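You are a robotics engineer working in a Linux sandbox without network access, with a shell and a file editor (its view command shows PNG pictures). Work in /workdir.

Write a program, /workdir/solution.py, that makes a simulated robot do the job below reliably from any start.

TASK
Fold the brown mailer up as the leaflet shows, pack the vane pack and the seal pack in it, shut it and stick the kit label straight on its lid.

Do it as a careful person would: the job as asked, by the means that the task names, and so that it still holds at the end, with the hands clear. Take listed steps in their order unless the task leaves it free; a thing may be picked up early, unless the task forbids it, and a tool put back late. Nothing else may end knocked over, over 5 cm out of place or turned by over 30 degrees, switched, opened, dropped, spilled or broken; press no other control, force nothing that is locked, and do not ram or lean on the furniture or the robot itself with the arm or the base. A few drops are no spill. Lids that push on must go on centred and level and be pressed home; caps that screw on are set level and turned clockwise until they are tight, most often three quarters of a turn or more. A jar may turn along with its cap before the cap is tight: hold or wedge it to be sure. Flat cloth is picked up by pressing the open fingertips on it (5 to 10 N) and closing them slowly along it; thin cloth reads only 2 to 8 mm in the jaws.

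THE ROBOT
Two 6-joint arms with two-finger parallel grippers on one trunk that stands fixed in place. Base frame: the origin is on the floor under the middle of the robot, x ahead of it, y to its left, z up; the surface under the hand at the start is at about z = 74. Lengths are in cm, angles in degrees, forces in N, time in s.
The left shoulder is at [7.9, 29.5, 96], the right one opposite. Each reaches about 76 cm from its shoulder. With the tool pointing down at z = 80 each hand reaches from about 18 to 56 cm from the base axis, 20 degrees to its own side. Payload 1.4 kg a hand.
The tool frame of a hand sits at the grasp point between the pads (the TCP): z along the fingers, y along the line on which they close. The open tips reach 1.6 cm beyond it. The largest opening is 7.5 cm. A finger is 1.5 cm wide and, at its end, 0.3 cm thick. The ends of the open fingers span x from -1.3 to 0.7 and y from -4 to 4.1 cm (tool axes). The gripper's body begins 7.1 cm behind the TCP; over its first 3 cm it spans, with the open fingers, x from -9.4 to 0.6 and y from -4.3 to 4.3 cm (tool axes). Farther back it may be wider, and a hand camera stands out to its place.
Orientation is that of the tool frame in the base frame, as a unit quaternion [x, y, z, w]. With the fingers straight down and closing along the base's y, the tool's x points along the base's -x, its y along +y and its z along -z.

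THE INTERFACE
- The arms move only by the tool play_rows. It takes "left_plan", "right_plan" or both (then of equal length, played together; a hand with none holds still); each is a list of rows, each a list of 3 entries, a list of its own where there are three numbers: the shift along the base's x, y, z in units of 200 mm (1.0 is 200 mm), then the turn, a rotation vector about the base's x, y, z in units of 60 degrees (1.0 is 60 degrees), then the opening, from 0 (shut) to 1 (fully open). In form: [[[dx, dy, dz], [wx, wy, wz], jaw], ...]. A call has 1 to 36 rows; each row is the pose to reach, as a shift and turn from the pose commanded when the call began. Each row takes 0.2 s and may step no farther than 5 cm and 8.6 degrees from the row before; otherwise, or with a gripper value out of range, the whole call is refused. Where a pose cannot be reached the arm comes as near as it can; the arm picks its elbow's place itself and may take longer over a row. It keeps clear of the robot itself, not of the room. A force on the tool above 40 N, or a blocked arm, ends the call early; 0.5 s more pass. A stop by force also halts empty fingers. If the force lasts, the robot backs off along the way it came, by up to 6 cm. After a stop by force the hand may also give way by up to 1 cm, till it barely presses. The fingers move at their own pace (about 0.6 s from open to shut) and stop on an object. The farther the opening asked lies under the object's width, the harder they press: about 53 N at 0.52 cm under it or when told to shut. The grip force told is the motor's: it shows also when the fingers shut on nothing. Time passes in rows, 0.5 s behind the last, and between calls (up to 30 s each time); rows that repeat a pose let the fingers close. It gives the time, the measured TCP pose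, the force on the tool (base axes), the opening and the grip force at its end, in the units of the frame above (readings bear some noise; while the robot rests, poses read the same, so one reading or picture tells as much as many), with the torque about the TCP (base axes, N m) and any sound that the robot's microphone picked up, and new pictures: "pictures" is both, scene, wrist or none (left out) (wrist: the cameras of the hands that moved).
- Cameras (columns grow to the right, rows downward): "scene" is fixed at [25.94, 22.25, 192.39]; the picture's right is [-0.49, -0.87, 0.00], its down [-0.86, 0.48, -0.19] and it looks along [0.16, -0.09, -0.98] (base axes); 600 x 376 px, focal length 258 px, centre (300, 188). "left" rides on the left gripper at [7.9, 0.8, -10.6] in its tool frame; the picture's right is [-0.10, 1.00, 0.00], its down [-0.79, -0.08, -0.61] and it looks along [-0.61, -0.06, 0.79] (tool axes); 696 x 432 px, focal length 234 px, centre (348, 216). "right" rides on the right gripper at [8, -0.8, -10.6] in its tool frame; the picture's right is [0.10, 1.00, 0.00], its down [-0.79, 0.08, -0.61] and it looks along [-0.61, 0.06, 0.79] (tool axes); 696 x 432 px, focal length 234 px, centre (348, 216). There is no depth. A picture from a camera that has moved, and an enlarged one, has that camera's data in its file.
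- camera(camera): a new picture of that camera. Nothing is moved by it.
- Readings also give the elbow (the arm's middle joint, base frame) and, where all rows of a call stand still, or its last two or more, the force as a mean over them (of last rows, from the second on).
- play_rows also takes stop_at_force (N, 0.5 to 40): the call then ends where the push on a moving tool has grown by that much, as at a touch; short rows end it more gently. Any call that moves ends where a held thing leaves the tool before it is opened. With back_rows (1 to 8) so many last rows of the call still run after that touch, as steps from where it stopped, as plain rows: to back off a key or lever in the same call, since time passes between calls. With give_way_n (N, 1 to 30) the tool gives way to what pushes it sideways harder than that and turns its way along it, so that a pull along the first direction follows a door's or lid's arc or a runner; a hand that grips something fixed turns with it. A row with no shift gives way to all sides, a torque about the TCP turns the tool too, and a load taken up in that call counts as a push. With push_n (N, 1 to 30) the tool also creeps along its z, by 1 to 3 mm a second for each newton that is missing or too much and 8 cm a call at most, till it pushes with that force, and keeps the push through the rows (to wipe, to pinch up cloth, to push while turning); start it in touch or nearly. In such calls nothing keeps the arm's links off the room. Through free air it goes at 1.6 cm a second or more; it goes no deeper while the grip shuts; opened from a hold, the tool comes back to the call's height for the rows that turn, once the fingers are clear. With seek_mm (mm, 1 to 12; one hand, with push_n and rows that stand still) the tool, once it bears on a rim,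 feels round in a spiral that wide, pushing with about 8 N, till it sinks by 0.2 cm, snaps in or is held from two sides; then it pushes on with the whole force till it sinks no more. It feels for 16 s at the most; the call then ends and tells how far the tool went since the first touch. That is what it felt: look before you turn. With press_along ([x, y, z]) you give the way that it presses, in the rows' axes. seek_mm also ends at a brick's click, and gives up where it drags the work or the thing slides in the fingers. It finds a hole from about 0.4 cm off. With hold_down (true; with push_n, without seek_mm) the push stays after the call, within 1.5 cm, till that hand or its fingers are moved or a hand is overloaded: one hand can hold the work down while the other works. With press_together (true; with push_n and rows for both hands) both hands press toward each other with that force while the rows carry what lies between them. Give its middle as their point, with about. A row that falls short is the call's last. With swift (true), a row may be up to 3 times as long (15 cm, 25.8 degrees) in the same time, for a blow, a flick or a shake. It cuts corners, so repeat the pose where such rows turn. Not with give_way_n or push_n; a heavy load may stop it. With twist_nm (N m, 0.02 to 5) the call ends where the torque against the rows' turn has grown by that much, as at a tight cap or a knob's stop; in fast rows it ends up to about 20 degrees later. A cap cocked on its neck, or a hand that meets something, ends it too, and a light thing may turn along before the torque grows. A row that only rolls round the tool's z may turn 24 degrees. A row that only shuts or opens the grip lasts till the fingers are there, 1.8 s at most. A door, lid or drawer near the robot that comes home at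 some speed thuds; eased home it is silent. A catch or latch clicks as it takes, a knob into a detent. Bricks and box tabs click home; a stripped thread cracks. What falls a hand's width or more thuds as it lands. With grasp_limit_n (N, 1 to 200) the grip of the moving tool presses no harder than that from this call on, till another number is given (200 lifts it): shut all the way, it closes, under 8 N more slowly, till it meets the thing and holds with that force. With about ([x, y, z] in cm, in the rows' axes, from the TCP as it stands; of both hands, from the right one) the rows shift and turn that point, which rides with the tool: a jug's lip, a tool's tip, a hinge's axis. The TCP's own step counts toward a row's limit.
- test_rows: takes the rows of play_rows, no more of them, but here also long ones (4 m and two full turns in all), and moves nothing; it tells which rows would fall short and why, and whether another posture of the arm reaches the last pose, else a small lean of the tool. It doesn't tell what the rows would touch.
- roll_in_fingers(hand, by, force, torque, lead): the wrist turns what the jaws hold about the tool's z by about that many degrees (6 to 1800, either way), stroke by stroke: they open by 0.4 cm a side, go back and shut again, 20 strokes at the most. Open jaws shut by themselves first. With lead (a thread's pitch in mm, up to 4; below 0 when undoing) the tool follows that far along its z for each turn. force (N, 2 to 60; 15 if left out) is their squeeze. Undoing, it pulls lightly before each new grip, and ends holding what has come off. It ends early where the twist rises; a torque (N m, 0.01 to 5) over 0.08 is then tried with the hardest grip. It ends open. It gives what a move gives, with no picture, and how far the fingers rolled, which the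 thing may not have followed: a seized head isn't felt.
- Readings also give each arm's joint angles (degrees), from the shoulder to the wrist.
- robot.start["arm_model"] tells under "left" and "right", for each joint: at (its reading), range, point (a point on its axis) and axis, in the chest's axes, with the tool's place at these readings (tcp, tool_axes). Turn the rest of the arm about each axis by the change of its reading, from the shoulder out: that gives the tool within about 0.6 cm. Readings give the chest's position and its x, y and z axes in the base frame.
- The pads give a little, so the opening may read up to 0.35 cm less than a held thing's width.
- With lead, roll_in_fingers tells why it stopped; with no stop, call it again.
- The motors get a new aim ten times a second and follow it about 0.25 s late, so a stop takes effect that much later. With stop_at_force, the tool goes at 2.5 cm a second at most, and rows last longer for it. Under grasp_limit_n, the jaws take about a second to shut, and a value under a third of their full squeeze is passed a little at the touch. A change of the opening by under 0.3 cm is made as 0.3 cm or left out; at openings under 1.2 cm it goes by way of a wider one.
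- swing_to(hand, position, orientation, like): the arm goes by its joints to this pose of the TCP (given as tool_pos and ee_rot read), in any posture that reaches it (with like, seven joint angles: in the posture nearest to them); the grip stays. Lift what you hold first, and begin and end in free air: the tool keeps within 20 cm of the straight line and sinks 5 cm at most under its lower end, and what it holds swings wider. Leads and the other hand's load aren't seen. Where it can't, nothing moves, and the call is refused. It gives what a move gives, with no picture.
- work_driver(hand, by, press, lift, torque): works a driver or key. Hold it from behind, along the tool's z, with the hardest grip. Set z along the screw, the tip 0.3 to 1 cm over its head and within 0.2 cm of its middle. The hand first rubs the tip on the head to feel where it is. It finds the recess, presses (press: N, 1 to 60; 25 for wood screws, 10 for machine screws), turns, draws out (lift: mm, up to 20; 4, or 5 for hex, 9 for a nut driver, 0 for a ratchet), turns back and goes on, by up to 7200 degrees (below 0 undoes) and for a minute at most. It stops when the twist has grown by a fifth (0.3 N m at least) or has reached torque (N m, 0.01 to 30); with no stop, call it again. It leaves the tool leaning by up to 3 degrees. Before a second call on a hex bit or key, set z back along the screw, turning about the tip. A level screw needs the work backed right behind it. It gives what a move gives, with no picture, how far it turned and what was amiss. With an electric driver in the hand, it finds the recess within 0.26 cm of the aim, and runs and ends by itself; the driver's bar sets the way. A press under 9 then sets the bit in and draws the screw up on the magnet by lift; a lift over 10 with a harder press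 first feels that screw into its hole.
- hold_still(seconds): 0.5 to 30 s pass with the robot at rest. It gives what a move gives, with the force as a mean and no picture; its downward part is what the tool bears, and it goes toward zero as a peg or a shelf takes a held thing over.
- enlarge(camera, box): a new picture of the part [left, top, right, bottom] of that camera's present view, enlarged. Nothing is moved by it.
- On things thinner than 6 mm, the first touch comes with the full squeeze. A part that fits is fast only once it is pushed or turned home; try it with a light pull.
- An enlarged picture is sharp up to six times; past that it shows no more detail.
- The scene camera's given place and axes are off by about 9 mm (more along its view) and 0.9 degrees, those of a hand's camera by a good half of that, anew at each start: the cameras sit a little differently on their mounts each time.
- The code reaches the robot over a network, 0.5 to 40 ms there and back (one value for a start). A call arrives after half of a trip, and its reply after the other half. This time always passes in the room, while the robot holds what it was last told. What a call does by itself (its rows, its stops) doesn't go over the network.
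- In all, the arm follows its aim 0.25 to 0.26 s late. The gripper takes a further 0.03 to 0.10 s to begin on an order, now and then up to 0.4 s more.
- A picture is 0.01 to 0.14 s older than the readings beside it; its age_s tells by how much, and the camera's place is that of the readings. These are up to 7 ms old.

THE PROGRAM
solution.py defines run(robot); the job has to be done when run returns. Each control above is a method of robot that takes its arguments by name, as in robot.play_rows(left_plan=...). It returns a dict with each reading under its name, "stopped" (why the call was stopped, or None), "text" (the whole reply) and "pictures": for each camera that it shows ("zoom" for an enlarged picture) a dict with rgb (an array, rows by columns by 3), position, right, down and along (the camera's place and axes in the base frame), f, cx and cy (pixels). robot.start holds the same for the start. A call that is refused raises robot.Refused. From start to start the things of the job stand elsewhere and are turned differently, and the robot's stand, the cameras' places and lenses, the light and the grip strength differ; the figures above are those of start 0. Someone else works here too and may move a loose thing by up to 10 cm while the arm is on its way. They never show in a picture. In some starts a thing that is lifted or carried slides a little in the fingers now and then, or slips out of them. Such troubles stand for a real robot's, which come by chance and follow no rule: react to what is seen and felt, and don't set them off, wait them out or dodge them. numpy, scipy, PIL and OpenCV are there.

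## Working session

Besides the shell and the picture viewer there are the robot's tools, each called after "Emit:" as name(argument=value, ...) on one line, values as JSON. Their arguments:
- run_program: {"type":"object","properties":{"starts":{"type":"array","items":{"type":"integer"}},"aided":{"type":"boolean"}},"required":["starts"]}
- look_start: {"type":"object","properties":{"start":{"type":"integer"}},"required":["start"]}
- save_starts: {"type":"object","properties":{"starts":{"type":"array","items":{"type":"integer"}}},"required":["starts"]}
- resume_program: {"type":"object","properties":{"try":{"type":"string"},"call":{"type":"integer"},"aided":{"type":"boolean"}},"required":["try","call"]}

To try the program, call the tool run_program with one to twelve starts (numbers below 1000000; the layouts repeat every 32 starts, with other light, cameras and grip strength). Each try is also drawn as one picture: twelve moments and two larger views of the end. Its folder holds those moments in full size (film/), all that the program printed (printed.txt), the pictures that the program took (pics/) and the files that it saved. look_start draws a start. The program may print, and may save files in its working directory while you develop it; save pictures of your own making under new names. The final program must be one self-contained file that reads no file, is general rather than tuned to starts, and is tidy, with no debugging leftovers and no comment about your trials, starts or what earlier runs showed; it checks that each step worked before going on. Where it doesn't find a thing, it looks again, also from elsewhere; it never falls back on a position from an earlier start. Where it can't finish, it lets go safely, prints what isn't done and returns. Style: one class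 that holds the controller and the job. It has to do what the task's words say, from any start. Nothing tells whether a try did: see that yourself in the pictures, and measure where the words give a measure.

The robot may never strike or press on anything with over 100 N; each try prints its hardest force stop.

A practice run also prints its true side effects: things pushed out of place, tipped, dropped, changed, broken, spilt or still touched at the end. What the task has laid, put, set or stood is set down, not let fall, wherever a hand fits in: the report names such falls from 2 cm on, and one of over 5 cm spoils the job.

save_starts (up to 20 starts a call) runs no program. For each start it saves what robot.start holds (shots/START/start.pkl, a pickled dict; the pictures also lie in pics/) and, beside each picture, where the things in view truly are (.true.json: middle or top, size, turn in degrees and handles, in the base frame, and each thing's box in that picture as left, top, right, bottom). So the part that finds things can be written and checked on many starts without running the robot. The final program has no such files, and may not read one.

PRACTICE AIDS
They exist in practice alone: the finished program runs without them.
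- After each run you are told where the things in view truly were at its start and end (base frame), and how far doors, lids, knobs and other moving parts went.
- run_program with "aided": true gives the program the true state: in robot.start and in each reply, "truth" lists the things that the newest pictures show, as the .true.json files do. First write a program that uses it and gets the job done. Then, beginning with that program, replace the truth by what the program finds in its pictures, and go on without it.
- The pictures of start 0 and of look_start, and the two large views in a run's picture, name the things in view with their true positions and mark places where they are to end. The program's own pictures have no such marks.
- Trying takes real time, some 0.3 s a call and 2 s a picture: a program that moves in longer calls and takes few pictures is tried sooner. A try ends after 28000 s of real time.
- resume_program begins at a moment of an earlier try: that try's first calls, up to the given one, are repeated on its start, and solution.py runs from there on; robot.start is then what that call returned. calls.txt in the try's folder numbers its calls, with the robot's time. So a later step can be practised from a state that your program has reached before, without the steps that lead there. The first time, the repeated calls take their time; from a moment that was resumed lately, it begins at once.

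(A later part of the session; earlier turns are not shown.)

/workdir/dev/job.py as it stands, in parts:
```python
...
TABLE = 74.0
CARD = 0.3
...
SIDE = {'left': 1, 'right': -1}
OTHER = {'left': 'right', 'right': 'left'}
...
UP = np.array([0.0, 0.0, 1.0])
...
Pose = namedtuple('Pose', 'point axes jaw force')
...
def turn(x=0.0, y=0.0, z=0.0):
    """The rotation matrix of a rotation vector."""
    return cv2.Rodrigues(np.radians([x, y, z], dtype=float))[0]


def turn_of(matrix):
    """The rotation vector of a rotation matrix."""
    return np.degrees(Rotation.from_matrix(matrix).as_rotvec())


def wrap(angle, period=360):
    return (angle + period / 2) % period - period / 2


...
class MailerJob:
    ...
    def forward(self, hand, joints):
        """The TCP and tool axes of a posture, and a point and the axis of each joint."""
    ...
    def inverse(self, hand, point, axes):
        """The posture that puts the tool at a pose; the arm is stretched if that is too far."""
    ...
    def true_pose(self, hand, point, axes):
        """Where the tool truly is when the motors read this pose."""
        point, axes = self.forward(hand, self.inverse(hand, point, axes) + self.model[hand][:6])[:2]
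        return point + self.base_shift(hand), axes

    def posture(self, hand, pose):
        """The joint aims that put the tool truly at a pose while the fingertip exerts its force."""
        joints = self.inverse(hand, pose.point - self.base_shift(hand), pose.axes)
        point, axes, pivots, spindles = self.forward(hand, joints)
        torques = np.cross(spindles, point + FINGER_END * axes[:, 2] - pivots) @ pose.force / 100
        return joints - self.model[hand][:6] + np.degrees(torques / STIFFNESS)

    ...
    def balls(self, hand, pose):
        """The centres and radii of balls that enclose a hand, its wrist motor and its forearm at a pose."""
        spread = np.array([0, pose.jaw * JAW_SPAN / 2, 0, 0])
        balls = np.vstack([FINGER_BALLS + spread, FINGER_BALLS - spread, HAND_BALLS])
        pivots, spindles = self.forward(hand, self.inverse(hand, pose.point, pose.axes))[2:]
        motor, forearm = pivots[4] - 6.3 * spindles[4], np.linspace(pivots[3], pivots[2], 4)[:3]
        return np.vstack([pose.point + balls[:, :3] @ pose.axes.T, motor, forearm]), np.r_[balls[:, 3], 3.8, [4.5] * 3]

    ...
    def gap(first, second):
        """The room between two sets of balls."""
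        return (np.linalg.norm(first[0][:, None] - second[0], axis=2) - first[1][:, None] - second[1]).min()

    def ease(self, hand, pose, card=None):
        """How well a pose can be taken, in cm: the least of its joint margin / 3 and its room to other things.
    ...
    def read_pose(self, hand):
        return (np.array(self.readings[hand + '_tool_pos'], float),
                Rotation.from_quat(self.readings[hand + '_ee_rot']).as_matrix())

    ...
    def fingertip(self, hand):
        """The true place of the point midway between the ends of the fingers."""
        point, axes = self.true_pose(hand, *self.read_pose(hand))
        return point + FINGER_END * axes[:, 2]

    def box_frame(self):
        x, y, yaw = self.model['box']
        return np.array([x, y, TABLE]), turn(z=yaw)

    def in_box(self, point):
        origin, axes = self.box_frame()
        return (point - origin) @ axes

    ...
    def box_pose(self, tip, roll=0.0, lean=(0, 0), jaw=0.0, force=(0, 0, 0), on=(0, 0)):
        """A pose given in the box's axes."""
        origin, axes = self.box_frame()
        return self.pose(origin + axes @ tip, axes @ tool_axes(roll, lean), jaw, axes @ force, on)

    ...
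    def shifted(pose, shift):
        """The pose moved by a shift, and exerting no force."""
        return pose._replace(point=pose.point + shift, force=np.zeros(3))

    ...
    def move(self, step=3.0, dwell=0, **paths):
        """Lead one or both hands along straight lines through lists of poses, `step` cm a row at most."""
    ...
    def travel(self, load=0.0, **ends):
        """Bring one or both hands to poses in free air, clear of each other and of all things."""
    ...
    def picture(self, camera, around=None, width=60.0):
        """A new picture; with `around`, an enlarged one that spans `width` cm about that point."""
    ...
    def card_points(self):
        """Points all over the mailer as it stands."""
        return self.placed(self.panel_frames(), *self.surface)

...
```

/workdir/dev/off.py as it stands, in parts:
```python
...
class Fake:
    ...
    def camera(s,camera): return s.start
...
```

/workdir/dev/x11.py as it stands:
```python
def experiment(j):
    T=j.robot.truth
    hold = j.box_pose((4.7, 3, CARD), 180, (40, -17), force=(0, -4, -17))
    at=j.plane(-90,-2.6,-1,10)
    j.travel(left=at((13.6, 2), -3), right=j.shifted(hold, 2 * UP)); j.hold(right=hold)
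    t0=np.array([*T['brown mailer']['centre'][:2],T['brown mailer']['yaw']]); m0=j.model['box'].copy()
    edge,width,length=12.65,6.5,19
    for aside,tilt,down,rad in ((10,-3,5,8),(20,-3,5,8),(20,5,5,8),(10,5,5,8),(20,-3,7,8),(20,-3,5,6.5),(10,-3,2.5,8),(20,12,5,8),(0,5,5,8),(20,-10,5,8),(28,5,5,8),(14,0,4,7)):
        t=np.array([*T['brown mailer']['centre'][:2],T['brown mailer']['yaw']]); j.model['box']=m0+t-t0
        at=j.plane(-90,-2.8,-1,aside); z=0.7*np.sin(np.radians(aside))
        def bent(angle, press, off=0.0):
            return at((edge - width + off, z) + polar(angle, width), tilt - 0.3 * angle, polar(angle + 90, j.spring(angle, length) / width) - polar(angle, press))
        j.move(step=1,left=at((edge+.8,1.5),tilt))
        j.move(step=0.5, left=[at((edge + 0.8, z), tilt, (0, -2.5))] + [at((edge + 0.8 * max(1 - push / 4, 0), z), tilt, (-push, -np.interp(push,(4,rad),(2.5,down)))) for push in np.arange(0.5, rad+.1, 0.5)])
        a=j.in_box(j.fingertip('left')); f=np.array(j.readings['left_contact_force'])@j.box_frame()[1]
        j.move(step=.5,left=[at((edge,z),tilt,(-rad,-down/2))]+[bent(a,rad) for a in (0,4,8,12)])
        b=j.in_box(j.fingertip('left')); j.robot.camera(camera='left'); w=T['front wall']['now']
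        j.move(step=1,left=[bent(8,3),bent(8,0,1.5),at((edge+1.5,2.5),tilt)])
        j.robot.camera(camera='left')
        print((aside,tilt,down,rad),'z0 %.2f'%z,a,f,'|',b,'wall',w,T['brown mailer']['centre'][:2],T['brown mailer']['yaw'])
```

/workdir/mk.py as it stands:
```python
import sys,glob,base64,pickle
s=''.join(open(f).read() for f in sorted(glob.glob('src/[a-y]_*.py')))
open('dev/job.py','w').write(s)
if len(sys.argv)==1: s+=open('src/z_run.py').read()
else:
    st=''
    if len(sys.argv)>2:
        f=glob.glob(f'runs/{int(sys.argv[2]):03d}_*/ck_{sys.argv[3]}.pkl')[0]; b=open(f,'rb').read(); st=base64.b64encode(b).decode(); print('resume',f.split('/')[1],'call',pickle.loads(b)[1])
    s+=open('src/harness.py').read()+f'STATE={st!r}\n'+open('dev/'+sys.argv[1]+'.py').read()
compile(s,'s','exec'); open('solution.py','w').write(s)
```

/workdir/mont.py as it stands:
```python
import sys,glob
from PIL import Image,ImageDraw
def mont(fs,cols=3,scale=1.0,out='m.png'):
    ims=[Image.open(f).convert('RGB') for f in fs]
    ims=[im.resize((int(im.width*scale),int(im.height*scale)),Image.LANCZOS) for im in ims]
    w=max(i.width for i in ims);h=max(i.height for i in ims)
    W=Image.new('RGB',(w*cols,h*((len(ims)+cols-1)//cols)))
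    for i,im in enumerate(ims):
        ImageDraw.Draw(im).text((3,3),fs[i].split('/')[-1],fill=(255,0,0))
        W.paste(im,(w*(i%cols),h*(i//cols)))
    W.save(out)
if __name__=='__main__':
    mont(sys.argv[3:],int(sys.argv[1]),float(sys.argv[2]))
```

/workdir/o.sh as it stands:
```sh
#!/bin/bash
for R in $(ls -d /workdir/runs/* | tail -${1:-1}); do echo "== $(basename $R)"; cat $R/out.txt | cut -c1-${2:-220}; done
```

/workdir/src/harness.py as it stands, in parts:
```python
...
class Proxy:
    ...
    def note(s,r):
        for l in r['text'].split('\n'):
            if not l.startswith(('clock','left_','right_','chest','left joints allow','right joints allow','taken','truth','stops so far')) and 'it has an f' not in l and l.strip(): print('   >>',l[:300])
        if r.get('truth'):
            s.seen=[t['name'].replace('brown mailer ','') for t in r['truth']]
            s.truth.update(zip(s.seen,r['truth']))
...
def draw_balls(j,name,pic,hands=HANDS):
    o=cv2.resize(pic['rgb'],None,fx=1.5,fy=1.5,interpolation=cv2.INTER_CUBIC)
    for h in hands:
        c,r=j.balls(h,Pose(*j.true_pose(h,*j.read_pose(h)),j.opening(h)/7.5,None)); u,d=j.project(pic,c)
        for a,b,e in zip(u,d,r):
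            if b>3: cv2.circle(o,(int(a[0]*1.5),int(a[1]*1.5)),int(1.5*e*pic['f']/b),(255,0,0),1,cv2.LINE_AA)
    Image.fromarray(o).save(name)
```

```bash
cd /workdir; ./o.sh 1 230
```

```text
== 058_start5
   >> stopped in row 5 (right hand): the arm was blocked (hand on something outside); the commanded pose is now the measured one
(4.7, 3) (40, -17) slow 0.9 stopped in row 5 (right hand): the arm err cm 13.2 deg 25.2 [ 0.79  5.65  3.35 15.28  1.74  1.77] [0.2, -0.1, -1.1]
(4.7, 3) (40, -17) fast 1.25 ok err cm 14.9 deg 26.7 [ 0.61  7.38  5.13 13.62  0.6   1.33] [-0.9, -6.2, 34.3]
(4.7, 2) (40, -17) slow 1.5 ok err cm 14.0 deg 24.6 [ 0.35  7.43  4.61 12.07  4.95  0.04] [-5.6, -5.6, 34.6]
(4.7, 2) (40, -17) fast 1.25 ok err cm 12.0 deg 20.6 [0.24 6.18 4.43 9.4  3.52 0.66] [-7.0, -4.5, 29.4]
   >> stopped in row 3 (right hand): the arm was blocked (hand on something outside); the commanded pose is now the measured one
(4.7, 0) (15, -17) slow 1.5 stopped in row 3 (right hand): the arm err cm 16.8 deg 31.8 [  0.23   8.93   6.88  13.91 -10.93   2.24] [0.2, -1.2, 0.4]
(4.7, 0) (15, -17) fast 1.25 ok err cm 12.1 deg 21.5 [ 1.    7.04  5.35  8.12 -4.93  3.02] [2.1, -2.2, 32.2]
real 57 cpu 1
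```

```bash
cd /workdir; cat > dev/x12.py <<'E'
def experiment(j):
    for tip,roll,lean,F in (((28,-6),180,(40,-17),(0,-4,-16)),((28,-6),180,(25,-17),(0,-4,-16)),((28,-6),90,(40,-17),(0,-4,-16)),((28,-6),90,(0,0),(0,-8,-16))):
        hold = j.box_pose((*tip, 0.2), roll, lean, force=F)
        j.travel(right=j.shifted(hold, 2 * UP))
        j.move(step=.7,right=hold._replace(force=np.zeros(3)))
        for s in (.6,.8,1,1.2,1.4):
            p=hold._replace(force=hold.force*s); q=j.posture('right',p); a,b=j.forward('right',q)[:2]
            try: j.move(step=3,dwell=8,right=p); ok='ok'
            except RuntimeError as e: ok=str(e)[22:60]
            r=j.read_pose('right'); t=j.true_pose('right',*r)
            print(roll,lean,round(s,2),ok,'err cm %.1f deg %.1f'%(np.linalg.norm(a-r[0]),np.linalg.norm(turn_of(b@r[1].T))),(q-j.inverse('right',*r)).round(1),j.readings['right_contact_force'],'off',t[0]-hold.point,turn_of(t[1]@hold.axes.T).round(1))
            if ok!='ok': break
        j.move(step=1,right=[hold._replace(force=np.zeros(3)),j.shifted(hold,2*UP)])
E
python mk.py x12 46 A
```

```text
resume 046_start5 call 178
```

Emit:
resume_program(try="046_start5", call=178, aided=true)

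```text
start 5: the program ran to its end; ended at 366 s after 32 calls; force stops 0; side effects: none; picture: runs/059_start5/film.png
truly, at the start (base frame, cm): brown mailer middle [38.9, -1.4, 74.1], turned -93.0 degrees; vane pack middle [37.3, 35.7, 74.9], turned -81.0 degrees; brown mailer inside top [39.3, -1.4, 74.3], turned -93.0 degrees; seal pack middle [53.7, 22.4, 74.8], turned 74.0 degrees; kit label middle [55.7, -31.2, 81.5], turned -119.0 degrees; brown mailer right front ear middle [29.1, -13.2, 74.1], turned to -0.0 degrees (shut 90.0, open 0.0); brown mailer right outer wall middle [38.3, -14.4, 74.1], turned to 0.0 degrees (shut 90.0, open 0.0); brown mailer right wall top middle [38.2, -18.0, 74.1], turned to 0.0 degrees (shut 90.0, open 0.0); brown mailer front wall middle [29.6, -0.9, 74.1], turned to 0.0 degrees (shut 90.0, open 0.0); brown mailer right inner wall middle [38.0, -21.5, 74.1], turned to 0.0 degrees (shut 90.0, open 0.0); brown mailer right back ear middle [47.6, -14.0, 74.1], turned to 0.0 degrees (shut 90.0, open 0.0); brown mailer back wall middle [48.3, -1.8, 74.1], turned to -0.0 degrees (shut 90.0, open 0.0); brown mailer left front ear middle [30.2, 11.3, 74.1], turned to -0.0 degrees (shut 90.0, open 0.0); brown mailer left outer wall middle [39.5, 11.7, 74.1], turned to 0.0 degrees (shut 90.0, open 0.0); brown mailer right lid wing middle [57.1, -13.3, 74.1], turned to 0.0 degrees (shut 90.0, open 0.0); brown mailer lid middle [57.5, -2.2, 74.1], turned to -0.0 degrees (shut 90.0, open 0.0)
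truly, at the end (base frame, cm): brown mailer middle [42.3, -0.6, 74.1], turned -90.0 degrees; vane pack middle [28.5, 54.1, 74.9], turned -180.0 degrees; brown mailer inside top [42.7, -0.6, 74.3], turned -90.0 degrees; seal pack middle [39.8, 54.2, 74.8], turned 0.0 degrees; kit label middle [55.7, -31.2, 81.5], turned -119.0 degrees; brown mailer right inner wall middle [42.3, -20.8, 74.2], turned to -0.0 degrees (shut 90.0, open 0.0); brown mailer right wall top middle [42.3, -17.2, 74.2], turned to 0.3 degrees (shut 90.0, open 0.0); brown mailer right outer wall middle [42.3, -13.7, 74.2], turned to 0.2 degrees (shut 90.0, open 0.0); brown mailer right front ear middle [33.0, -12.8, 74.2], turned to 0.4 degrees (shut 90.0, open 0.0); brown mailer right back ear middle [49.4, -12.7, 77.2], turned to -16.3 degrees (shut 90.0, open 0.0); brown mailer right lid wing middle [49.1, -11.7, 86.7], turned to 0.1 degrees (shut 90.0, open 0.0); label feeder middle [58.6, -32.8, 77.7], turned -119.0 degrees; brown mailer front wall middle [32.9, -0.6, 74.2], turned to 0.1 degrees (shut 90.0, open 0.0); brown mailer back wall middle [48.6, -0.6, 77.4], turned to 87.0 degrees (shut 90.0, open 0.0); brown mailer lid middle [49.1, -0.6, 86.6], turned to 0.4 degrees (shut 90.0, open 0.0); brown mailer tuck flap middle [48.8, -0.6, 95.5], turned to 13.0 degrees (shut 90.0, open 0.0)
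truly, parts that move: brown mailer right front ear turns from 90 (shut) to 0 (open) degrees: -0 at the start, -0 to 0.4 on the way, 0.4 at the end; brown mailer right outer wall turns from 90 (shut) to 0 (open) degrees: 0 at the start, 0 to 0.2 on the way, 0.2 at the end; brown mailer right wall top turns from 90 (shut) to 0 (open) degrees: 0 at the start, 0 to 0.3 on the way, 0.3 at the end; brown mailer front wall turns from 90 (shut) to 0 (open) degrees: 0 at the start, 0 to 0.1 on the way, 0.1 at the end; brown mailer right inner wall turns from 90 (shut) to 0 (open) degrees: 0 at the start, 0 to 0 on the way, -0 at the end; brown mailer right back ear turns from 90 (shut) to 0 (open) degrees: 0 at the start, -16.3 to 0 on the way, -16.3 at the end; brown mailer back wall turns from 90 (shut) to 0 (open) degrees: -0 at the start, -0 to 87 on the way, 87 at the end; brown mailer left front ear turns from 90 (shut) to 0 (open) degrees: -0 at the start, -0 to 0.1 on the way, 0.1 at the end
```

```bash
cd /workdir; ./o.sh 1 230
```

```text
== 059_start5
180 (40, -17) 0.6 ok err cm 4.4 deg 9.3 [0.  2.7 1.4 3.9 3.8 0.6] [-1.3, -0.6, 14.8] off [-0.41  0.08  0.03] [ 0.2  0.9 -0.4]
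180 (40, -17) 0.8 ok err cm 5.8 deg 12.5 [0.2 3.1 2.1 5.1 5.8 1.1] [-1.3, -0.8, 18.8] off [-0.54  0.18 -0.02] [ 1.   1.2 -0.5]
180 (40, -17) 1 ok err cm 7.1 deg 15.6 [0.4 3.7 2.5 6.3 7.4 1.8] [-1.0, -0.8, 19.4] off [-0.78  0.24 -0.11] [ 1.3  1.5 -0.4]
180 (40, -17) 1.2 ok err cm 8.4 deg 18.6 [0.5 4.3 3.1 7.8 8.8 1.9] [2.8, -1.6, 23.1] off [-0.94  0.29 -0.21] [ 1.5  1.9 -0.7]
180 (40, -17) 1.4 ok err cm 9.8 deg 21.5 [ 0.4  4.7  3.7  9.2 10.1  2.1] [3.4, -3.6, 24.0] off [-1.07  0.33 -0.39] [ 1.7  2.4 -0.8]
180 (25, -17) 0.6 ok err cm 5.2 deg 10.4 [-0.   2.5  1.8  5.5  1.5  1. ] [0.7, -1.1, 16.1] off [-0.44  0.03 -0.11] [-0.   0.9 -0.2]
180 (25, -17) 0.8 ok err cm 6.7 deg 13.9 [-0.   3.3  2.   7.8  1.9  1.3] [-0.4, -1.1, 18.3] off [-0.75  0.02 -0.25] [-0.1  1.1 -0.3]
180 (25, -17) 1 ok err cm 8.4 deg 16.9 [-0.2  4.   3.   9.2  2.2  1.2] [0.2, -1.7, 20.7] off [-0.86  0.03 -0.31] [-0.1  1.8 -0.7]
180 (25, -17) 1.2 ok err cm 9.9 deg 20.1 [-0.3  4.4  3.6 11.4  2.5  1.4] [3.1, -2.7, 23.2] off [-1.09  0.04 -0.55] [-0.2  2.3 -0.8]
180 (25, -17) 1.4 ok err cm 11.7 deg 23.8 [-0.2  5.1  4.1 13.5  3.1  1.9] [2.9, -1.1, 27.2] off [-1.15  0.03 -0.58] [-0.2  2.3 -0.8]
90 (40, -17) 0.6 ok err cm 3.1 deg 6.0 [ 0.1  2.3  1.1  1.1  4.7 -1.4] [3.6, 0.7, 10.7] off [-0.2  -0.01 -0.08] [-0.1  0.2 -0. ]
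90 (40, -17) 0.8 ok err cm 4.1 deg 8.2 [ 0.1  2.9  1.5  1.5  6.5 -1.8] [2.7, -0.6, 11.5] off [-0.25  0.01 -0.1 ] [-0.   0.2 -0. ]
90 (40, -17) 1 ok err cm 5.0 deg 10.3 [ 0.2  3.5  1.8  1.7  8.5 -2.2] [3.7, 0.1, 15.3] off [-0.43  0.12 -0.15] [0.5 0.5 0. ]
90 (40, -17) 1.2 ok err cm 6.0 deg 12.4 [ 0.2  4.1  2.2  2.  10.2 -2.8] [3.9, -1.3, 19.3] off [-0.55  0.22 -0.19] [0.6 0.7 0. ]
90 (40, -17) 1.4 ok err cm 7.0 deg 14.4 [ 0.2  4.7  2.8  2.1 11.9 -3.2] [5.8, -1.4, 20.5] off [-0.61  0.23 -0.2 ] [0.8 1.  0. ]
90 (0, 0) 0.6 ok err cm 3.9 deg 8.0 [-0.5  2.5  1.9  3.6 -0.6 -0.4] [5.3, 0.2, 10.2] off [-0.57  0.14 -0.23] [-0.5  1.   0.1]
90 (0, 0) 0.8 ok err cm 5.1 deg 10.6 [-0.5  3.3  2.4  4.8 -0.7 -0.5] [4.8, -0.6, 13.0] off [-0.85  0.11 -0.33] [-0.7  1.4  0.1]
90 (0, 0) 1 ok err cm 6.4 deg 13.4 [-0.5  4.2  3.3  5.8 -0.7 -0.5] [7.5, 0.7, 15.2] off [-0.93  0.12 -0.3 ] [-0.7  1.7  0.1]
90 (0, 0) 1.2 ok err cm 7.7 deg 16.3 [-0.3  5.1  4.   7.1 -0.7 -0.5] [5.8, 0.5, 19.5] off [-0.99  0.02 -0.33] [-0.7  1.8 -0.2]
90 (0, 0) 1.4 ok err cm 9.0 deg 18.9 [-0.4  5.8  5.   8.1 -0.8 -0.6] [7.3, 0.0, 22.8] off [-1.08  0.07 -0.36] [-0.8  2.1 -0. ]
real 36 cpu 1
```

```bash
cd /workdir; cat >> src/harness.py <<'E'
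def view_pose(j,hand,eye,target):
    eye,target=(j.box_frame()[0]+j.box_frame()[1]@v for v in(eye,target))
    al=(target-eye)/np.linalg.norm(target-eye); s=SIDE[hand]
    C=np.column_stack([(-.1*s,1,0),(-.79,-.08*s,-.61),(-.61,-.06*s,.79)]); u,_,v=np.linalg.svd(C); C=u@v
    r=np.cross(al,UP+(1e-3,0,0)); r/=np.linalg.norm(r); card=KDTree(j.card_points()); o=[]
    for a in range(0,360,15):
        R=turn(*a*al)@np.column_stack([r,np.cross(al,r),al])@C.T
        p=Pose(eye-R@(7.9,.8*s,-10.6),R,1.0,np.zeros(3)); c,rr=j.balls(hand,p)
        o.append((min(j.ease(hand,p,card),(c[:,2]-rr).min()-TABLE,j.gap((c,rr),j.balls(OTHER[hand],j.goal[OTHER[hand]]))-4,5)-.002*abs(wrap(a)),a,p))
    e,a,p=max(o,key=lambda t:t[0]); print('view ease',round(e,1),'spin',a); return p
E
cat > dev/x10.py <<'E'
def experiment(j):
    hold = j.box_pose((4.7, 3, CARD), 180, (40, -17), force=(0, -4, -16))
    j.travel(right=j.shifted(hold,2*UP)); j.note('over')
    j.hold(right=hold); j.note('held','right')
    j.travel(left=view_pose(j,'left',(-26,3,15),(10,5,12)))
    draw_balls(j,'c1.png',j.picture('left',j.box_frame()[0]+j.box_frame()[1]@(10,4,12),28),['right'])
    draw_balls(j,'c2.png',j.picture('scene',j.box_frame()[0]+j.box_frame()[1]@(10,4,12),24),['right'])
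E
python mk.py x10 46 A
```

```text
resume 046_start5 call 178
```

Emit:
resume_program(try="046_start5", call=178, aided=true)

```text
start 5: the program ran to its end; ended at 304 s after 3 calls; force stops 0; side effects: sk box is still touched; picture: runs/060_start5/film.png
truly, at the start (base frame, cm): brown mailer middle [38.9, -1.4, 74.1], turned -93.0 degrees; vane pack middle [37.3, 35.7, 74.9], turned -81.0 degrees; brown mailer inside top [39.3, -1.4, 74.3], turned -93.0 degrees; seal pack middle [53.7, 22.4, 74.8], turned 74.0 degrees; kit label middle [55.7, -31.2, 81.5], turned -119.0 degrees; brown mailer right front ear middle [29.1, -13.2, 74.1], turned to -0.0 degrees (shut 90.0, open 0.0); brown mailer right outer wall middle [38.3, -14.4, 74.1], turned to 0.0 degrees (shut 90.0, open 0.0); brown mailer right wall top middle [38.2, -18.0, 74.1], turned to 0.0 degrees (shut 90.0, open 0.0); brown mailer front wall middle [29.6, -0.9, 74.1], turned to 0.0 degrees (shut 90.0, open 0.0); brown mailer right inner wall middle [38.0, -21.5, 74.1], turned to 0.0 degrees (shut 90.0, open 0.0); brown mailer right back ear middle [47.6, -14.0, 74.1], turned to 0.0 degrees (shut 90.0, open 0.0); brown mailer back wall middle [48.3, -1.8, 74.1], turned to -0.0 degrees (shut 90.0, open 0.0); brown mailer left front ear middle [30.2, 11.3, 74.1], turned to -0.0 degrees (shut 90.0, open 0.0); brown mailer left outer wall middle [39.5, 11.7, 74.1], turned to 0.0 degrees (shut 90.0, open 0.0); brown mailer right lid wing middle [57.1, -13.3, 74.1], turned to 0.0 degrees (shut 90.0, open 0.0); brown mailer lid middle [57.5, -2.2, 74.1], turned to -0.0 degrees (shut 90.0, open 0.0)
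truly, at the end (base frame, cm): brown mailer middle [42.5, -0.4, 74.1], turned -90.0 degrees; vane pack middle [28.5, 54.1, 74.9], turned -180.0 degrees; brown mailer inside top [42.9, -0.4, 74.3], turned -90.0 degrees; seal pack middle [39.8, 54.2, 74.8], turned 0.0 degrees; kit label middle [55.7, -31.2, 81.5], turned -119.0 degrees; brown mailer back wall middle [48.8, -0.4, 77.4], turned to 86.6 degrees (shut 90.0, open 0.0); brown mailer right back ear middle [49.6, -12.5, 77.2], turned to -16.3 degrees (shut 90.0, open 0.0); brown mailer right outer wall middle [42.6, -13.5, 74.2], turned to 0.2 degrees (shut 90.0, open 0.0); brown mailer right wall top middle [42.6, -17.1, 74.2], turned to 0.3 degrees (shut 90.0, open 0.0); brown mailer lid middle [49.3, -0.4, 86.6], turned to 0.4 degrees (shut 90.0, open 0.0); brown mailer right lid wing middle [49.4, -11.5, 86.7], turned to 0.1 degrees (shut 90.0, open 0.0); brown mailer front wall middle [33.1, -0.5, 74.2], turned to 0.1 degrees (shut 90.0, open 0.0); brown mailer right front ear middle [33.3, -12.7, 74.2], turned to 0.4 degrees (shut 90.0, open 0.0); brown mailer right inner wall middle [42.6, -20.7, 74.2], turned to -0.0 degrees (shut 90.0, open 0.0); brown mailer left back ear middle [49.5, 11.7, 77.2], turned to -16.3 degrees (shut 90.0, open 0.0); brown mailer left outer wall middle [42.4, 12.7, 74.2], turned to 0.0 degrees (shut 90.0, open 0.0)
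truly, parts that move: brown mailer right front ear turns from 90 (shut) to 0 (open) degrees: -0 at the start, -0 to 0.4 on the way, 0.4 at the end; brown mailer right outer wall turns from 90 (shut) to 0 (open) degrees: 0 at the start, 0 to 0.2 on the way, 0.2 at the end; brown mailer right wall top turns from 90 (shut) to 0 (open) degrees: 0 at the start, 0 to 0.3 on the way, 0.3 at the end; brown mailer front wall turns from 90 (shut) to 0 (open) degrees: 0 at the start, 0 to 0.1 on the way, 0.1 at the end; brown mailer right inner wall turns from 90 (shut) to 0 (open) degrees: 0 at the start, 0 to 0 on the way, -0 at the end; brown mailer right back ear turns from 90 (shut) to 0 (open) degrees: 0 at the start, -16.3 to 0 on the way, -16.3 at the end; brown mailer back wall turns from 90 (shut) to 0 (open) degrees: -0 at the start, -0 to 87 on the way, 86.6 at the end; brown mailer left front ear turns from 90 (shut) to 0 (open) degrees: -0 at the start, -0 to 0.1 on the way, 0.1 at the end
```

```bash
cd /workdir; ./o.sh 1 200; python mont.py 2 0.7 runs/060_start5/c[12].png
```

```text
== 060_start5
302 #180 over back=87 flap=13? lbe=-16 rbe=-16 box [42.3, -0.6] -90.0 tilt 0
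   >> stopped in row 7 (right hand): the arm was blocked (hand on something outside); the commanded pose is now the measured one
EXC RuntimeError('a move was cut short (stopped in row 7 (right hand): the arm was blocked (hand on something outside); the commanded pose is now the measured one)') [('experiment', 1251), ('hold', 10
real 6 cpu 1Traceback (most recent call last):
  File "/workdir/mont.py", line 13, in <module>
    mont(sys.argv[3:],int(sys.argv[1]),float(sys.argv[2]))
    ~~~~^^^^^^^^^^^^^^^^^^^^^^^^^^^^^^^^^^^^^^^^^^^^^^^^^^
  File "/workdir/mont.py", line 4, in mont
    ims=[Image.open(f).convert('RGB') for f in fs]
         ~~~~~~~~~~^^^
    fp = builtins.open(filename, "rb")
FileNotFoundError: [Errno 2] No such file or directory: 'runs/060_start5/c[12].png'
```

View /workdir/m.png

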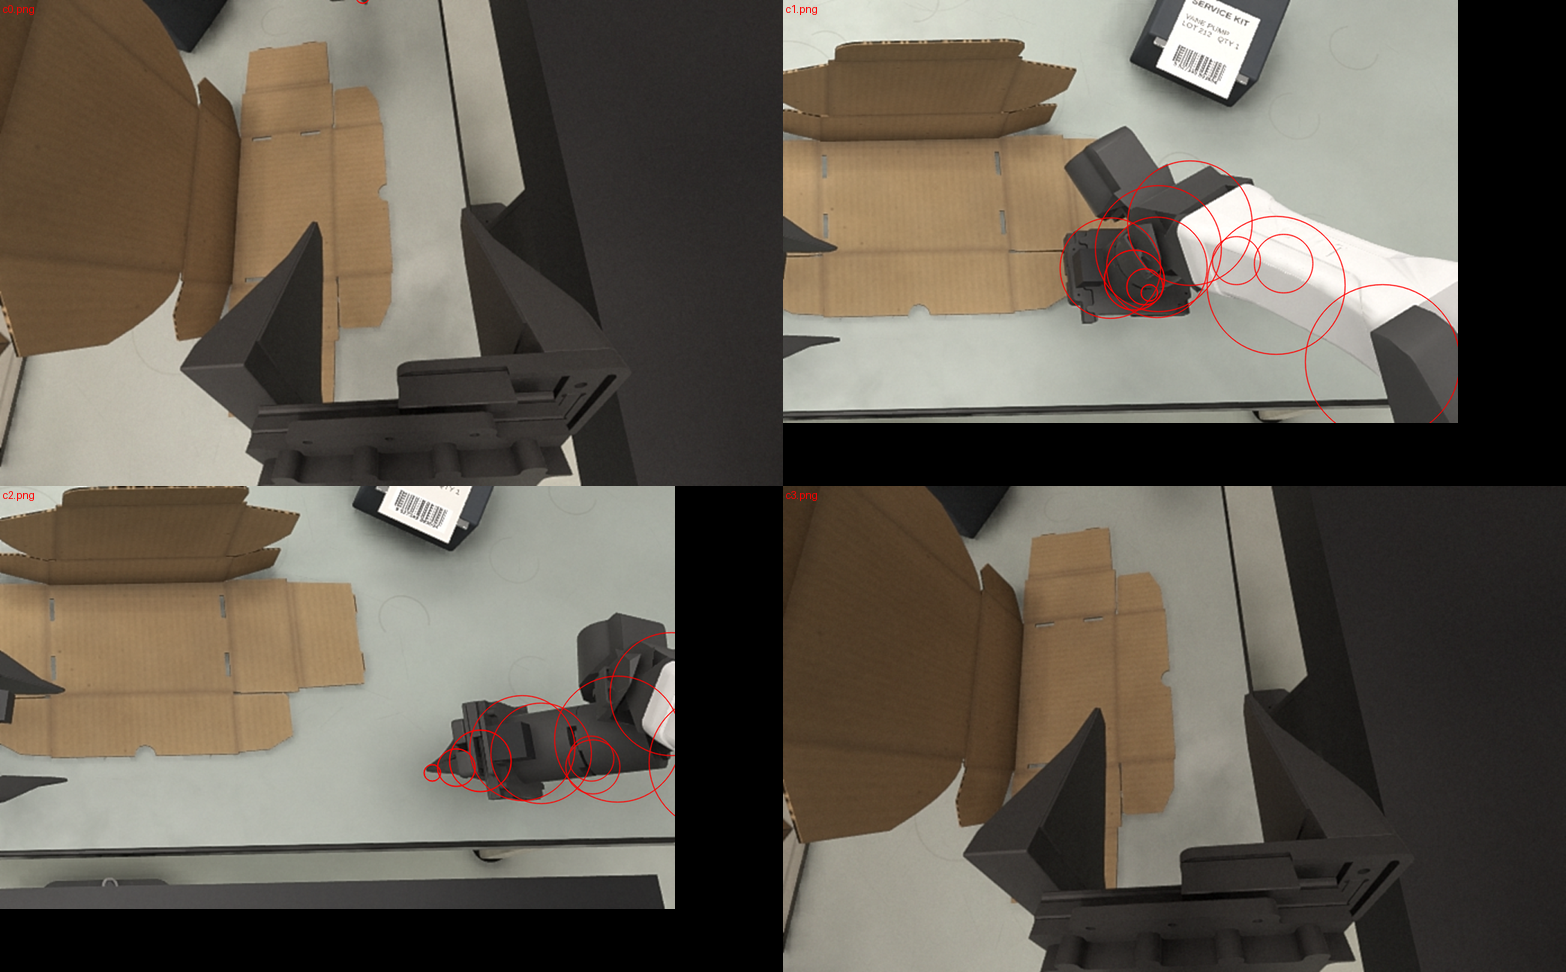

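```bash
cd /workdir; cat > dev/x10.py <<'E'
def experiment(j):
    j.travel(left=view_pose(j,'left',(-24,1,9),(12,2,7)))
    for i,(tip,lean) in enumerate((((4.7,3),(33,-17)),((4.7,0.5),(40,-17)),((4.7,3),(40,-17)))):
        hold = j.box_pose((*tip, CARD), 180, lean, force=(0, -4, -16))
        j.travel(right=j.shifted(hold,2*UP)); j.move(step=.7,right=hold._replace(force=np.zeros(3)))
        for s in (.6,1,1.2):
            try: j.move(step=1,dwell=6,right=hold._replace(force=hold.force*s))
            except RuntimeError: print('blocked',tip,lean,s); break
            if s==.6 and i==2: draw_balls(j,'c1.png',j.picture('left',j.box_frame()[0]+j.box_frame()[1]@(12,2,8),24),['right'])
        j.note(f'{tip} {lean}','right')
        j.move(step=1,right=[hold._replace(force=np.zeros(3)),j.shifted(hold,2*UP)])
E
python mk.py x10 46 A
```

```text
resume 046_start5 call 178
```

Emit:
resume_program(try="046_start5", call=178, aided=true)

```text
start 5: the program ran to its end; ended at 339 s after 25 calls; force stops 0; side effects: none; picture: runs/061_start5/film.png
truly, at the start (base frame, cm): brown mailer middle [38.9, -1.4, 74.1], turned -93.0 degrees; vane pack middle [37.3, 35.7, 74.9], turned -81.0 degrees; brown mailer inside top [39.3, -1.4, 74.3], turned -93.0 degrees; seal pack middle [53.7, 22.4, 74.8], turned 74.0 degrees; kit label middle [55.7, -31.2, 81.5], turned -119.0 degrees; brown mailer right front ear middle [29.1, -13.2, 74.1], turned to -0.0 degrees (shut 90.0, open 0.0); brown mailer right outer wall middle [38.3, -14.4, 74.1], turned to 0.0 degrees (shut 90.0, open 0.0); brown mailer right wall top middle [38.2, -18.0, 74.1], turned to 0.0 degrees (shut 90.0, open 0.0); brown mailer front wall middle [29.6, -0.9, 74.1], turned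 to 0.0 degrees (shut 90.0, open 0.0); brown mailer right inner wall middle [38.0, -21.5, 74.1], turned to 0.0 degrees (shut 90.0, open 0.0); brown mailer right back ear middle [47.6, -14.0, 74.1], turned to 0.0 degrees (shut 90.0, open 0.0); brown mailer back wall middle [48.3, -1.8, 74.1], turned to -0.0 degrees (shut 90.0, open 0.0); brown mailer left front ear middle [30.2, 11.3, 74.1], turned to -0.0 degrees (shut 90.0, open 0.0); brown mailer left outer wall middle [39.5, 11.7, 74.1], turned to 0.0 degrees (shut 90.0, open 0.0); brown mailer right lid wing middle [57.1, -13.3, 74.1], turned to 0.0 degrees (shut 90.0, open 0.0); brown mailer lid middle [57.5, -2.2, 74.1], turned to -0.0 degrees (shut 90.0, open 0.0)
truly, at the end (base frame, cm): brown mailer middle [44.6, 1.1, 74.1], turned -88.0 degrees; vane pack middle [28.5, 54.1, 74.9], turned -180.0 degrees; brown mailer inside top [45.0, 1.1, 74.3], turned -88.0 degrees; seal pack middle [39.8, 54.2, 74.8], turned 0.0 degrees; kit label middle [55.7, -31.2, 81.5], turned -119.0 degrees; brown mailer right outer wall middle [45.0, -12.0, 74.2], turned to 0.0 degrees (shut 90.0, open 0.0); brown mailer right wall top middle [45.1, -15.6, 74.2], turned to 0.3 degrees (shut 90.0, open 0.0); brown mailer right front ear middle [35.7, -11.5, 74.2], turned to 0.4 degrees (shut 90.0, open 0.0); brown mailer left lid wing middle [52.5, 12.4, 86.6], turned to 0.2 degrees (shut 90.0, open 0.0); brown mailer left outer wall middle [44.2, 14.1, 74.2], turned to 0.0 degrees (shut 90.0, open 0.0); brown mailer left back ear middle [51.7, 13.4, 77.1], turned to -16.2 degrees (shut 90.0, open 0.0); brown mailer right back ear middle [52.4, -10.9, 77.1], turned to -16.2 degrees (shut 90.0, open 0.0); brown mailer left wall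 top middle [44.1, 17.7, 74.2], turned to 0.3 degrees (shut 90.0, open 0.0); brown mailer front wall middle [35.3, 0.8, 74.2], turned to 0.1 degrees (shut 90.0, open 0.0); brown mailer back wall middle [51.3, 1.2, 77.4], turned to 80.6 degrees (shut 90.0, open 0.0); brown mailer right inner wall middle [45.2, -19.2, 74.2], turned to -0.0 degrees (shut 90.0, open 0.0)
truly, parts that move: brown mailer right front ear turns from 90 (shut) to 0 (open) degrees: -0 at the start, -0 to 0.4 on the way, 0.4 at the end; brown mailer right outer wall turns from 90 (shut) to 0 (open) degrees: 0 at the start, 0 to 0.2 on the way, 0 at the end; brown mailer right wall top turns from 90 (shut) to 0 (open) degrees: 0 at the start, 0 to 0.3 on the way, 0.3 at the end; brown mailer front wall turns from 90 (shut) to 0 (open) degrees: 0 at the start, 0 to 0.1 on the way, 0.1 at the end; brown mailer right inner wall turns from 90 (shut) to 0 (open) degrees: 0 at the start, 0 to 0 on the way, -0 at the end; brown mailer right back ear turns from 90 (shut) to 0 (open) degrees: 0 at the start, -16.3 to 0 on the way, -16.2 at the end; brown mailer back wall turns from 90 (shut) to 0 (open) degrees: -0 at the start, -0 to 87 on the way, 80.6 at the end; brown mailer left front ear turns from 90 (shut) to 0 (open) degrees: -0 at the start, -0 to 0.1 on the way, 0.1 at the end
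```

```bash
cd /workdir; ./o.sh 1 200; ls runs/061*/*.png
```

```text
== 061_start5
view ease 0.9 spin 225
   >> stopped in row 7 (right hand): the arm was blocked (hand on something outside); the commanded pose is now the measured one
blocked (4.7, 3) (33, -17) 1.2
316 #185 (4.7, 3) (33, -17) back=86 flap=13? lbe=-16 rbe=-16 box [42.6, -0.4] -90.0 tilt 0 r [4.1  3.62 1.08] want [4.1  3.62 1.08] F [-0.8  0.7  0.6] w 0.0
325 #192 (4.7, 0.5) (40, -17) back=83 flap=13? lbe=-16 rbe=-16 box [43.6, 0.4] -89.0 tilt 0 r [ 5.12 -0.9  -0.28] want [4.7 0.5 0.3] F [ 8.67 -5.35 35.9 ] w 0.0
337 #202 (4.7, 3) (40, -17) back=81 flap=13? lbe=-16 rbe=-16 box [44.7, 1.1] -88.0 tilt 0 r [ 5.2   1.57 -0.32] want [4.7 3.  0.3] F [ 7.08 -4.14 32.8 ] w 0.0
real 35 cpu 1
runs/061_start5/c1.png
runs/061_start5/film.png
```

View /workdir/runs/061_start5/c1.png

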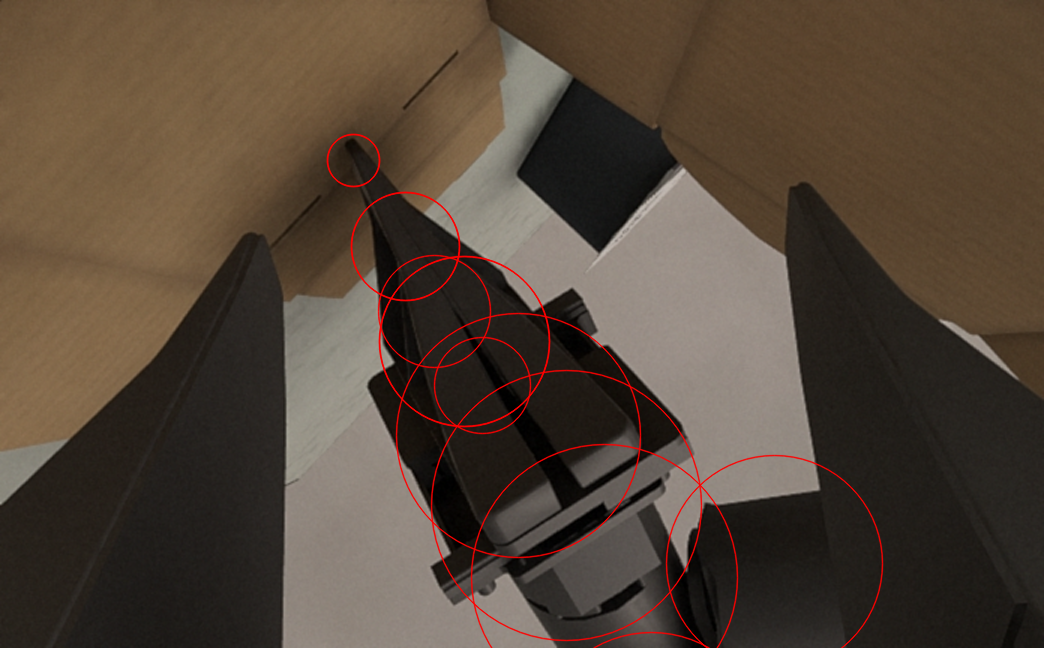

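```bash
cd /workdir; cat > dev/x10.py <<'E'
def experiment(j):
    def n(t):
        j.robot.camera(camera='right'); T=j.robot.truth; r=j.true_pose('right',*j.read_pose('right'))
        print(t,T['brown mailer']['centre'][:2],T['brown mailer']['yaw'],T['back wall']['now'],'back wall' in j.robot.seen,j.in_box(j.fingertip('right')),turn_of(r[1]@hold.axes.T).round(1),j.readings['right_contact_force'])
    hold = j.box_pose((4.7, 1, CARD), 180, (40, -17), force=(0, -4, -16))
    j.travel(right=j.shifted(hold,2*UP)); n('over'); j.move(step=.7,right=hold._replace(force=np.zeros(3))); n('touch')
    for s in (.3,.6,.8,1,1,.8,.6,.3,0):
        j.move(step=1,right=hold._replace(force=hold.force*s)); n(s)
    j.move(step=1,right=j.shifted(hold,2*UP)); n('up')
    j.hold(right=hold); n('hold')
    j.move(step=1,right=[hold._replace(force=np.zeros(3))]); n('release')
    j.move(step=1,right=j.shifted(hold,2*UP)); n('up')
    j.hold(right=hold); n('hold')
    j.move(step=1,right=[hold._replace(force=np.zeros(3)),j.shifted(hold,2*UP)]); n('release+up')
E
python mk.py x10 46 A
```

```text
resume 046_start5 call 178
```

Emit:
resume_program(try="046_start5", call=178, aided=true)

```text
start 5: the program ran to its end; ended at 319 s after 34 calls; force stops 0; side effects: none; picture: runs/062_start5/film.png
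truly, at the start (base frame, cm): brown mailer middle [38.9, -1.4, 74.1], turned -93.0 degrees; vane pack middle [37.3, 35.7, 74.9], turned -81.0 degrees; brown mailer inside top [39.3, -1.4, 74.3], turned -93.0 degrees; seal pack middle [53.7, 22.4, 74.8], turned 74.0 degrees; kit label middle [55.7, -31.2, 81.5], turned -119.0 degrees; brown mailer right front ear middle [29.1, -13.2, 74.1], turned to -0.0 degrees (shut 90.0, open 0.0); brown mailer right outer wall middle [38.3, -14.4, 74.1], turned to 0.0 degrees (shut 90.0, open 0.0); brown mailer right wall top middle [38.2, -18.0, 74.1], turned to 0.0 degrees (shut 90.0, open 0.0); brown mailer front wall middle [29.6, -0.9, 74.1], turned to 0.0 degrees (shut 90.0, open 0.0); brown mailer right inner wall middle [38.0, -21.5, 74.1], turned to 0.0 degrees (shut 90.0, open 0.0); brown mailer right back ear middle [47.6, -14.0, 74.1], turned to 0.0 degrees (shut 90.0, open 0.0); brown mailer back wall middle [48.3, -1.8, 74.1], turned to -0.0 degrees (shut 90.0, open 0.0); brown mailer left front ear middle [30.2, 11.3, 74.1], turned to -0.0 degrees (shut 90.0, open 0.0); brown mailer left outer wall middle [39.5, 11.7, 74.1], turned to 0.0 degrees (shut 90.0, open 0.0); brown mailer right lid wing middle [57.1, -13.3, 74.1], turned to 0.0 degrees (shut 90.0, open 0.0); brown mailer lid middle [57.5, -2.2, 74.1], turned to -0.0 degrees (shut 90.0, open 0.0)
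truly, at the end (base frame, cm): brown mailer middle [42.9, -0.1, 74.1], turned -89.0 degrees; vane pack middle [28.5, 54.1, 74.9], turned -180.0 degrees; brown mailer inside top [43.3, -0.1, 74.3], turned -89.0 degrees; seal pack middle [39.8, 54.2, 74.8], turned 0.0 degrees; kit label middle [55.7, -31.2, 81.5], turned -119.0 degrees; brown mailer right outer wall middle [43.0, -13.2, 74.2], turned to 0.1 degrees (shut 90.0, open 0.0); brown mailer back wall middle [49.3, -0.1, 77.4], turned to 85.7 degrees (shut 90.0, open 0.0); brown mailer right back ear middle [50.2, -12.2, 77.2], turned to -16.3 degrees (shut 90.0, open 0.0); brown mailer right wall top middle [43.1, -16.8, 74.2], turned to 0.3 degrees (shut 90.0, open 0.0); brown mailer right front ear middle [33.8, -12.5, 74.2], turned to 0.4 degrees (shut 90.0, open 0.0); brown mailer front wall middle [33.5, -0.2, 74.2], turned to 0.1 degrees (shut 90.0, open 0.0); brown mailer right lid wing middle [50.1, -11.2, 86.7], turned to 0.1 degrees (shut 90.0, open 0.0); brown mailer lid middle [49.9, -0.1, 86.6], turned to 0.4 degrees (shut 90.0, open 0.0); brown mailer right inner wall middle [43.1, -20.4, 74.2], turned to -0.0 degrees (shut 90.0, open 0.0); brown mailer left outer wall middle [42.7, 13.0, 74.2], turned to 0.0 degrees (shut 90.0, open 0.0); brown mailer left back ear middle [49.9, 12.1, 77.2], turned to -16.2 degrees (shut 90.0, open 0.0)
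truly, parts that move: brown mailer right front ear turns from 90 (shut) to 0 (open) degrees: -0 at the start, -0 to 0.4 on the way, 0.4 at the end; brown mailer right outer wall turns from 90 (shut) to 0 (open) degrees: 0 at the start, 0 to 0.2 on the way, 0.1 at the end; brown mailer right wall top turns from 90 (shut) to 0 (open) degrees: 0 at the start, 0 to 0.3 on the way, 0.3 at the end; brown mailer front wall turns from 90 (shut) to 0 (open) degrees: 0 at the start, 0 to 0.1 on the way, 0.1 at the end; brown mailer right inner wall turns from 90 (shut) to 0 (open) degrees: 0 at the start, 0 to 0 on the way, -0 at the end; brown mailer right back ear turns from 90 (shut) to 0 (open) degrees: 0 at the start, -16.3 to 0 on the way, -16.3 at the end; brown mailer back wall turns from 90 (shut) to 0 (open) degrees: -0 at the start, -0 to 87 on the way, 85.7 at the end; brown mailer left front ear turns from 90 (shut) to 0 (open) degrees: -0 at the start, -0 to 0.1 on the way, 0.1 at the end
```

```bash
cd /workdir; ./o.sh 1 200
```

```text
== 062_start5
over [42.3, -0.6] -90.0 87.0 True [4.58 1.01 2.18] [0.1 0.2 0.2] [-3.2, -2.3, 2.9]
touch [42.6, -0.4] -90.0 86.4 True [4.46 1.24 0.86] [ 0.5 -0.7 -0.1] [-1.0, -1.2, 3.3]
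0.3 [42.5, -0.4] -90.0 86.4 True [4.53 1.12 0.7 ] [ 0.4 -0.7  0.1] [0.3, -1.0, 8.5]
0.6 [42.5, -0.4] -90.0 86.4 True [4.63 0.98 0.56] [ 0.1 -0.3  0. ] [-0.5, -2.5, 15.7]
0.8 [42.5, -0.4] -90.0 86.4 True [4.71 0.74 0.39] [ 0.   0.2 -0.1] [0.0, -3.9, 18.9]
1 [42.5, -0.4] -90.0 86.4 True [4.86 0.61 0.27] [-0.   0.3 -0.2] [0.2, -2.6, 22.5]
1 [42.5, -0.4] -90.0 86.4 True [4.85 0.6  0.27] [-0.   0.4 -0.4] [0.5, -3.4, 21.3]
0.8 [42.5, -0.4] -90.0 86.4 True [4.7  0.89 0.53] [ 0.4 -0.1 -0.3] [3.8, -1.7, 13.0]
0.6 [42.5, -0.4] -90.0 86.4 True [4.62 0.97 0.6 ] [ 0.7 -0.2 -0.3] [0.5, -1.8, 10.9]
0.3 [42.6, -0.4] -90.0 86.4 True [4.48 1.17 0.79] [ 1.  -0.8 -0.1] [0.4, -1.0, 3.5]
0 [42.6, -0.4] -90.0 86.3 True [4.51 1.46 0.94] [ 1.3 -1.3 -0.3] [1.9, 1.2, -0.1]
up [42.6, -0.4] -90.0 86.3 True [4.83 0.86 2.05] [ 0.2  0.4 -0.2] [3.5, 1.7, -4.5]
hold [42.6, -0.3] -90.0 86.2 True [5.01 0.41 0.3 ] [-0.2  0.9 -0.4] [-3.0, -4.0, 22.2]
release [42.7, -0.3] -90.0 86.2 True [4.27 1.31 1.06] [ 0.8 -1.3 -0.2] [-3.6, -1.7, 2.8]
up [42.7, -0.3] -90.0 86.2 True [4.74 0.86 2.03] [ 0.1  0.3 -0.1] [2.8, 2.5, -5.0]
hold [42.8, -0.2] -89.0 85.8 True [4.83 0.39 0.24] [-0.5  0.8 -0.1] [1.4, -2.7, 20.1]
release+up [42.9, -0.1] -89.0 85.7 True [4.6  0.94 2.19] [0.6 0.  0.1] [2.2, 1.8, -3.8]
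real 27 cpu 1
```

```bash
cd /workdir; sed -i 's/j.box_pose((4.7, 3, CARD), 180, (40, -17), force=(0, -4, -17))/j.box_pose((5, 1.5, 0.8), 180, (42, -13), force=(0, -3, -17))/; s/z=0.7\*np.sin/z=0.1+0.5*np.sin/' dev/x11.py; python mk.py x11 46 A
```

```text
resume 046_start5 call 178
```

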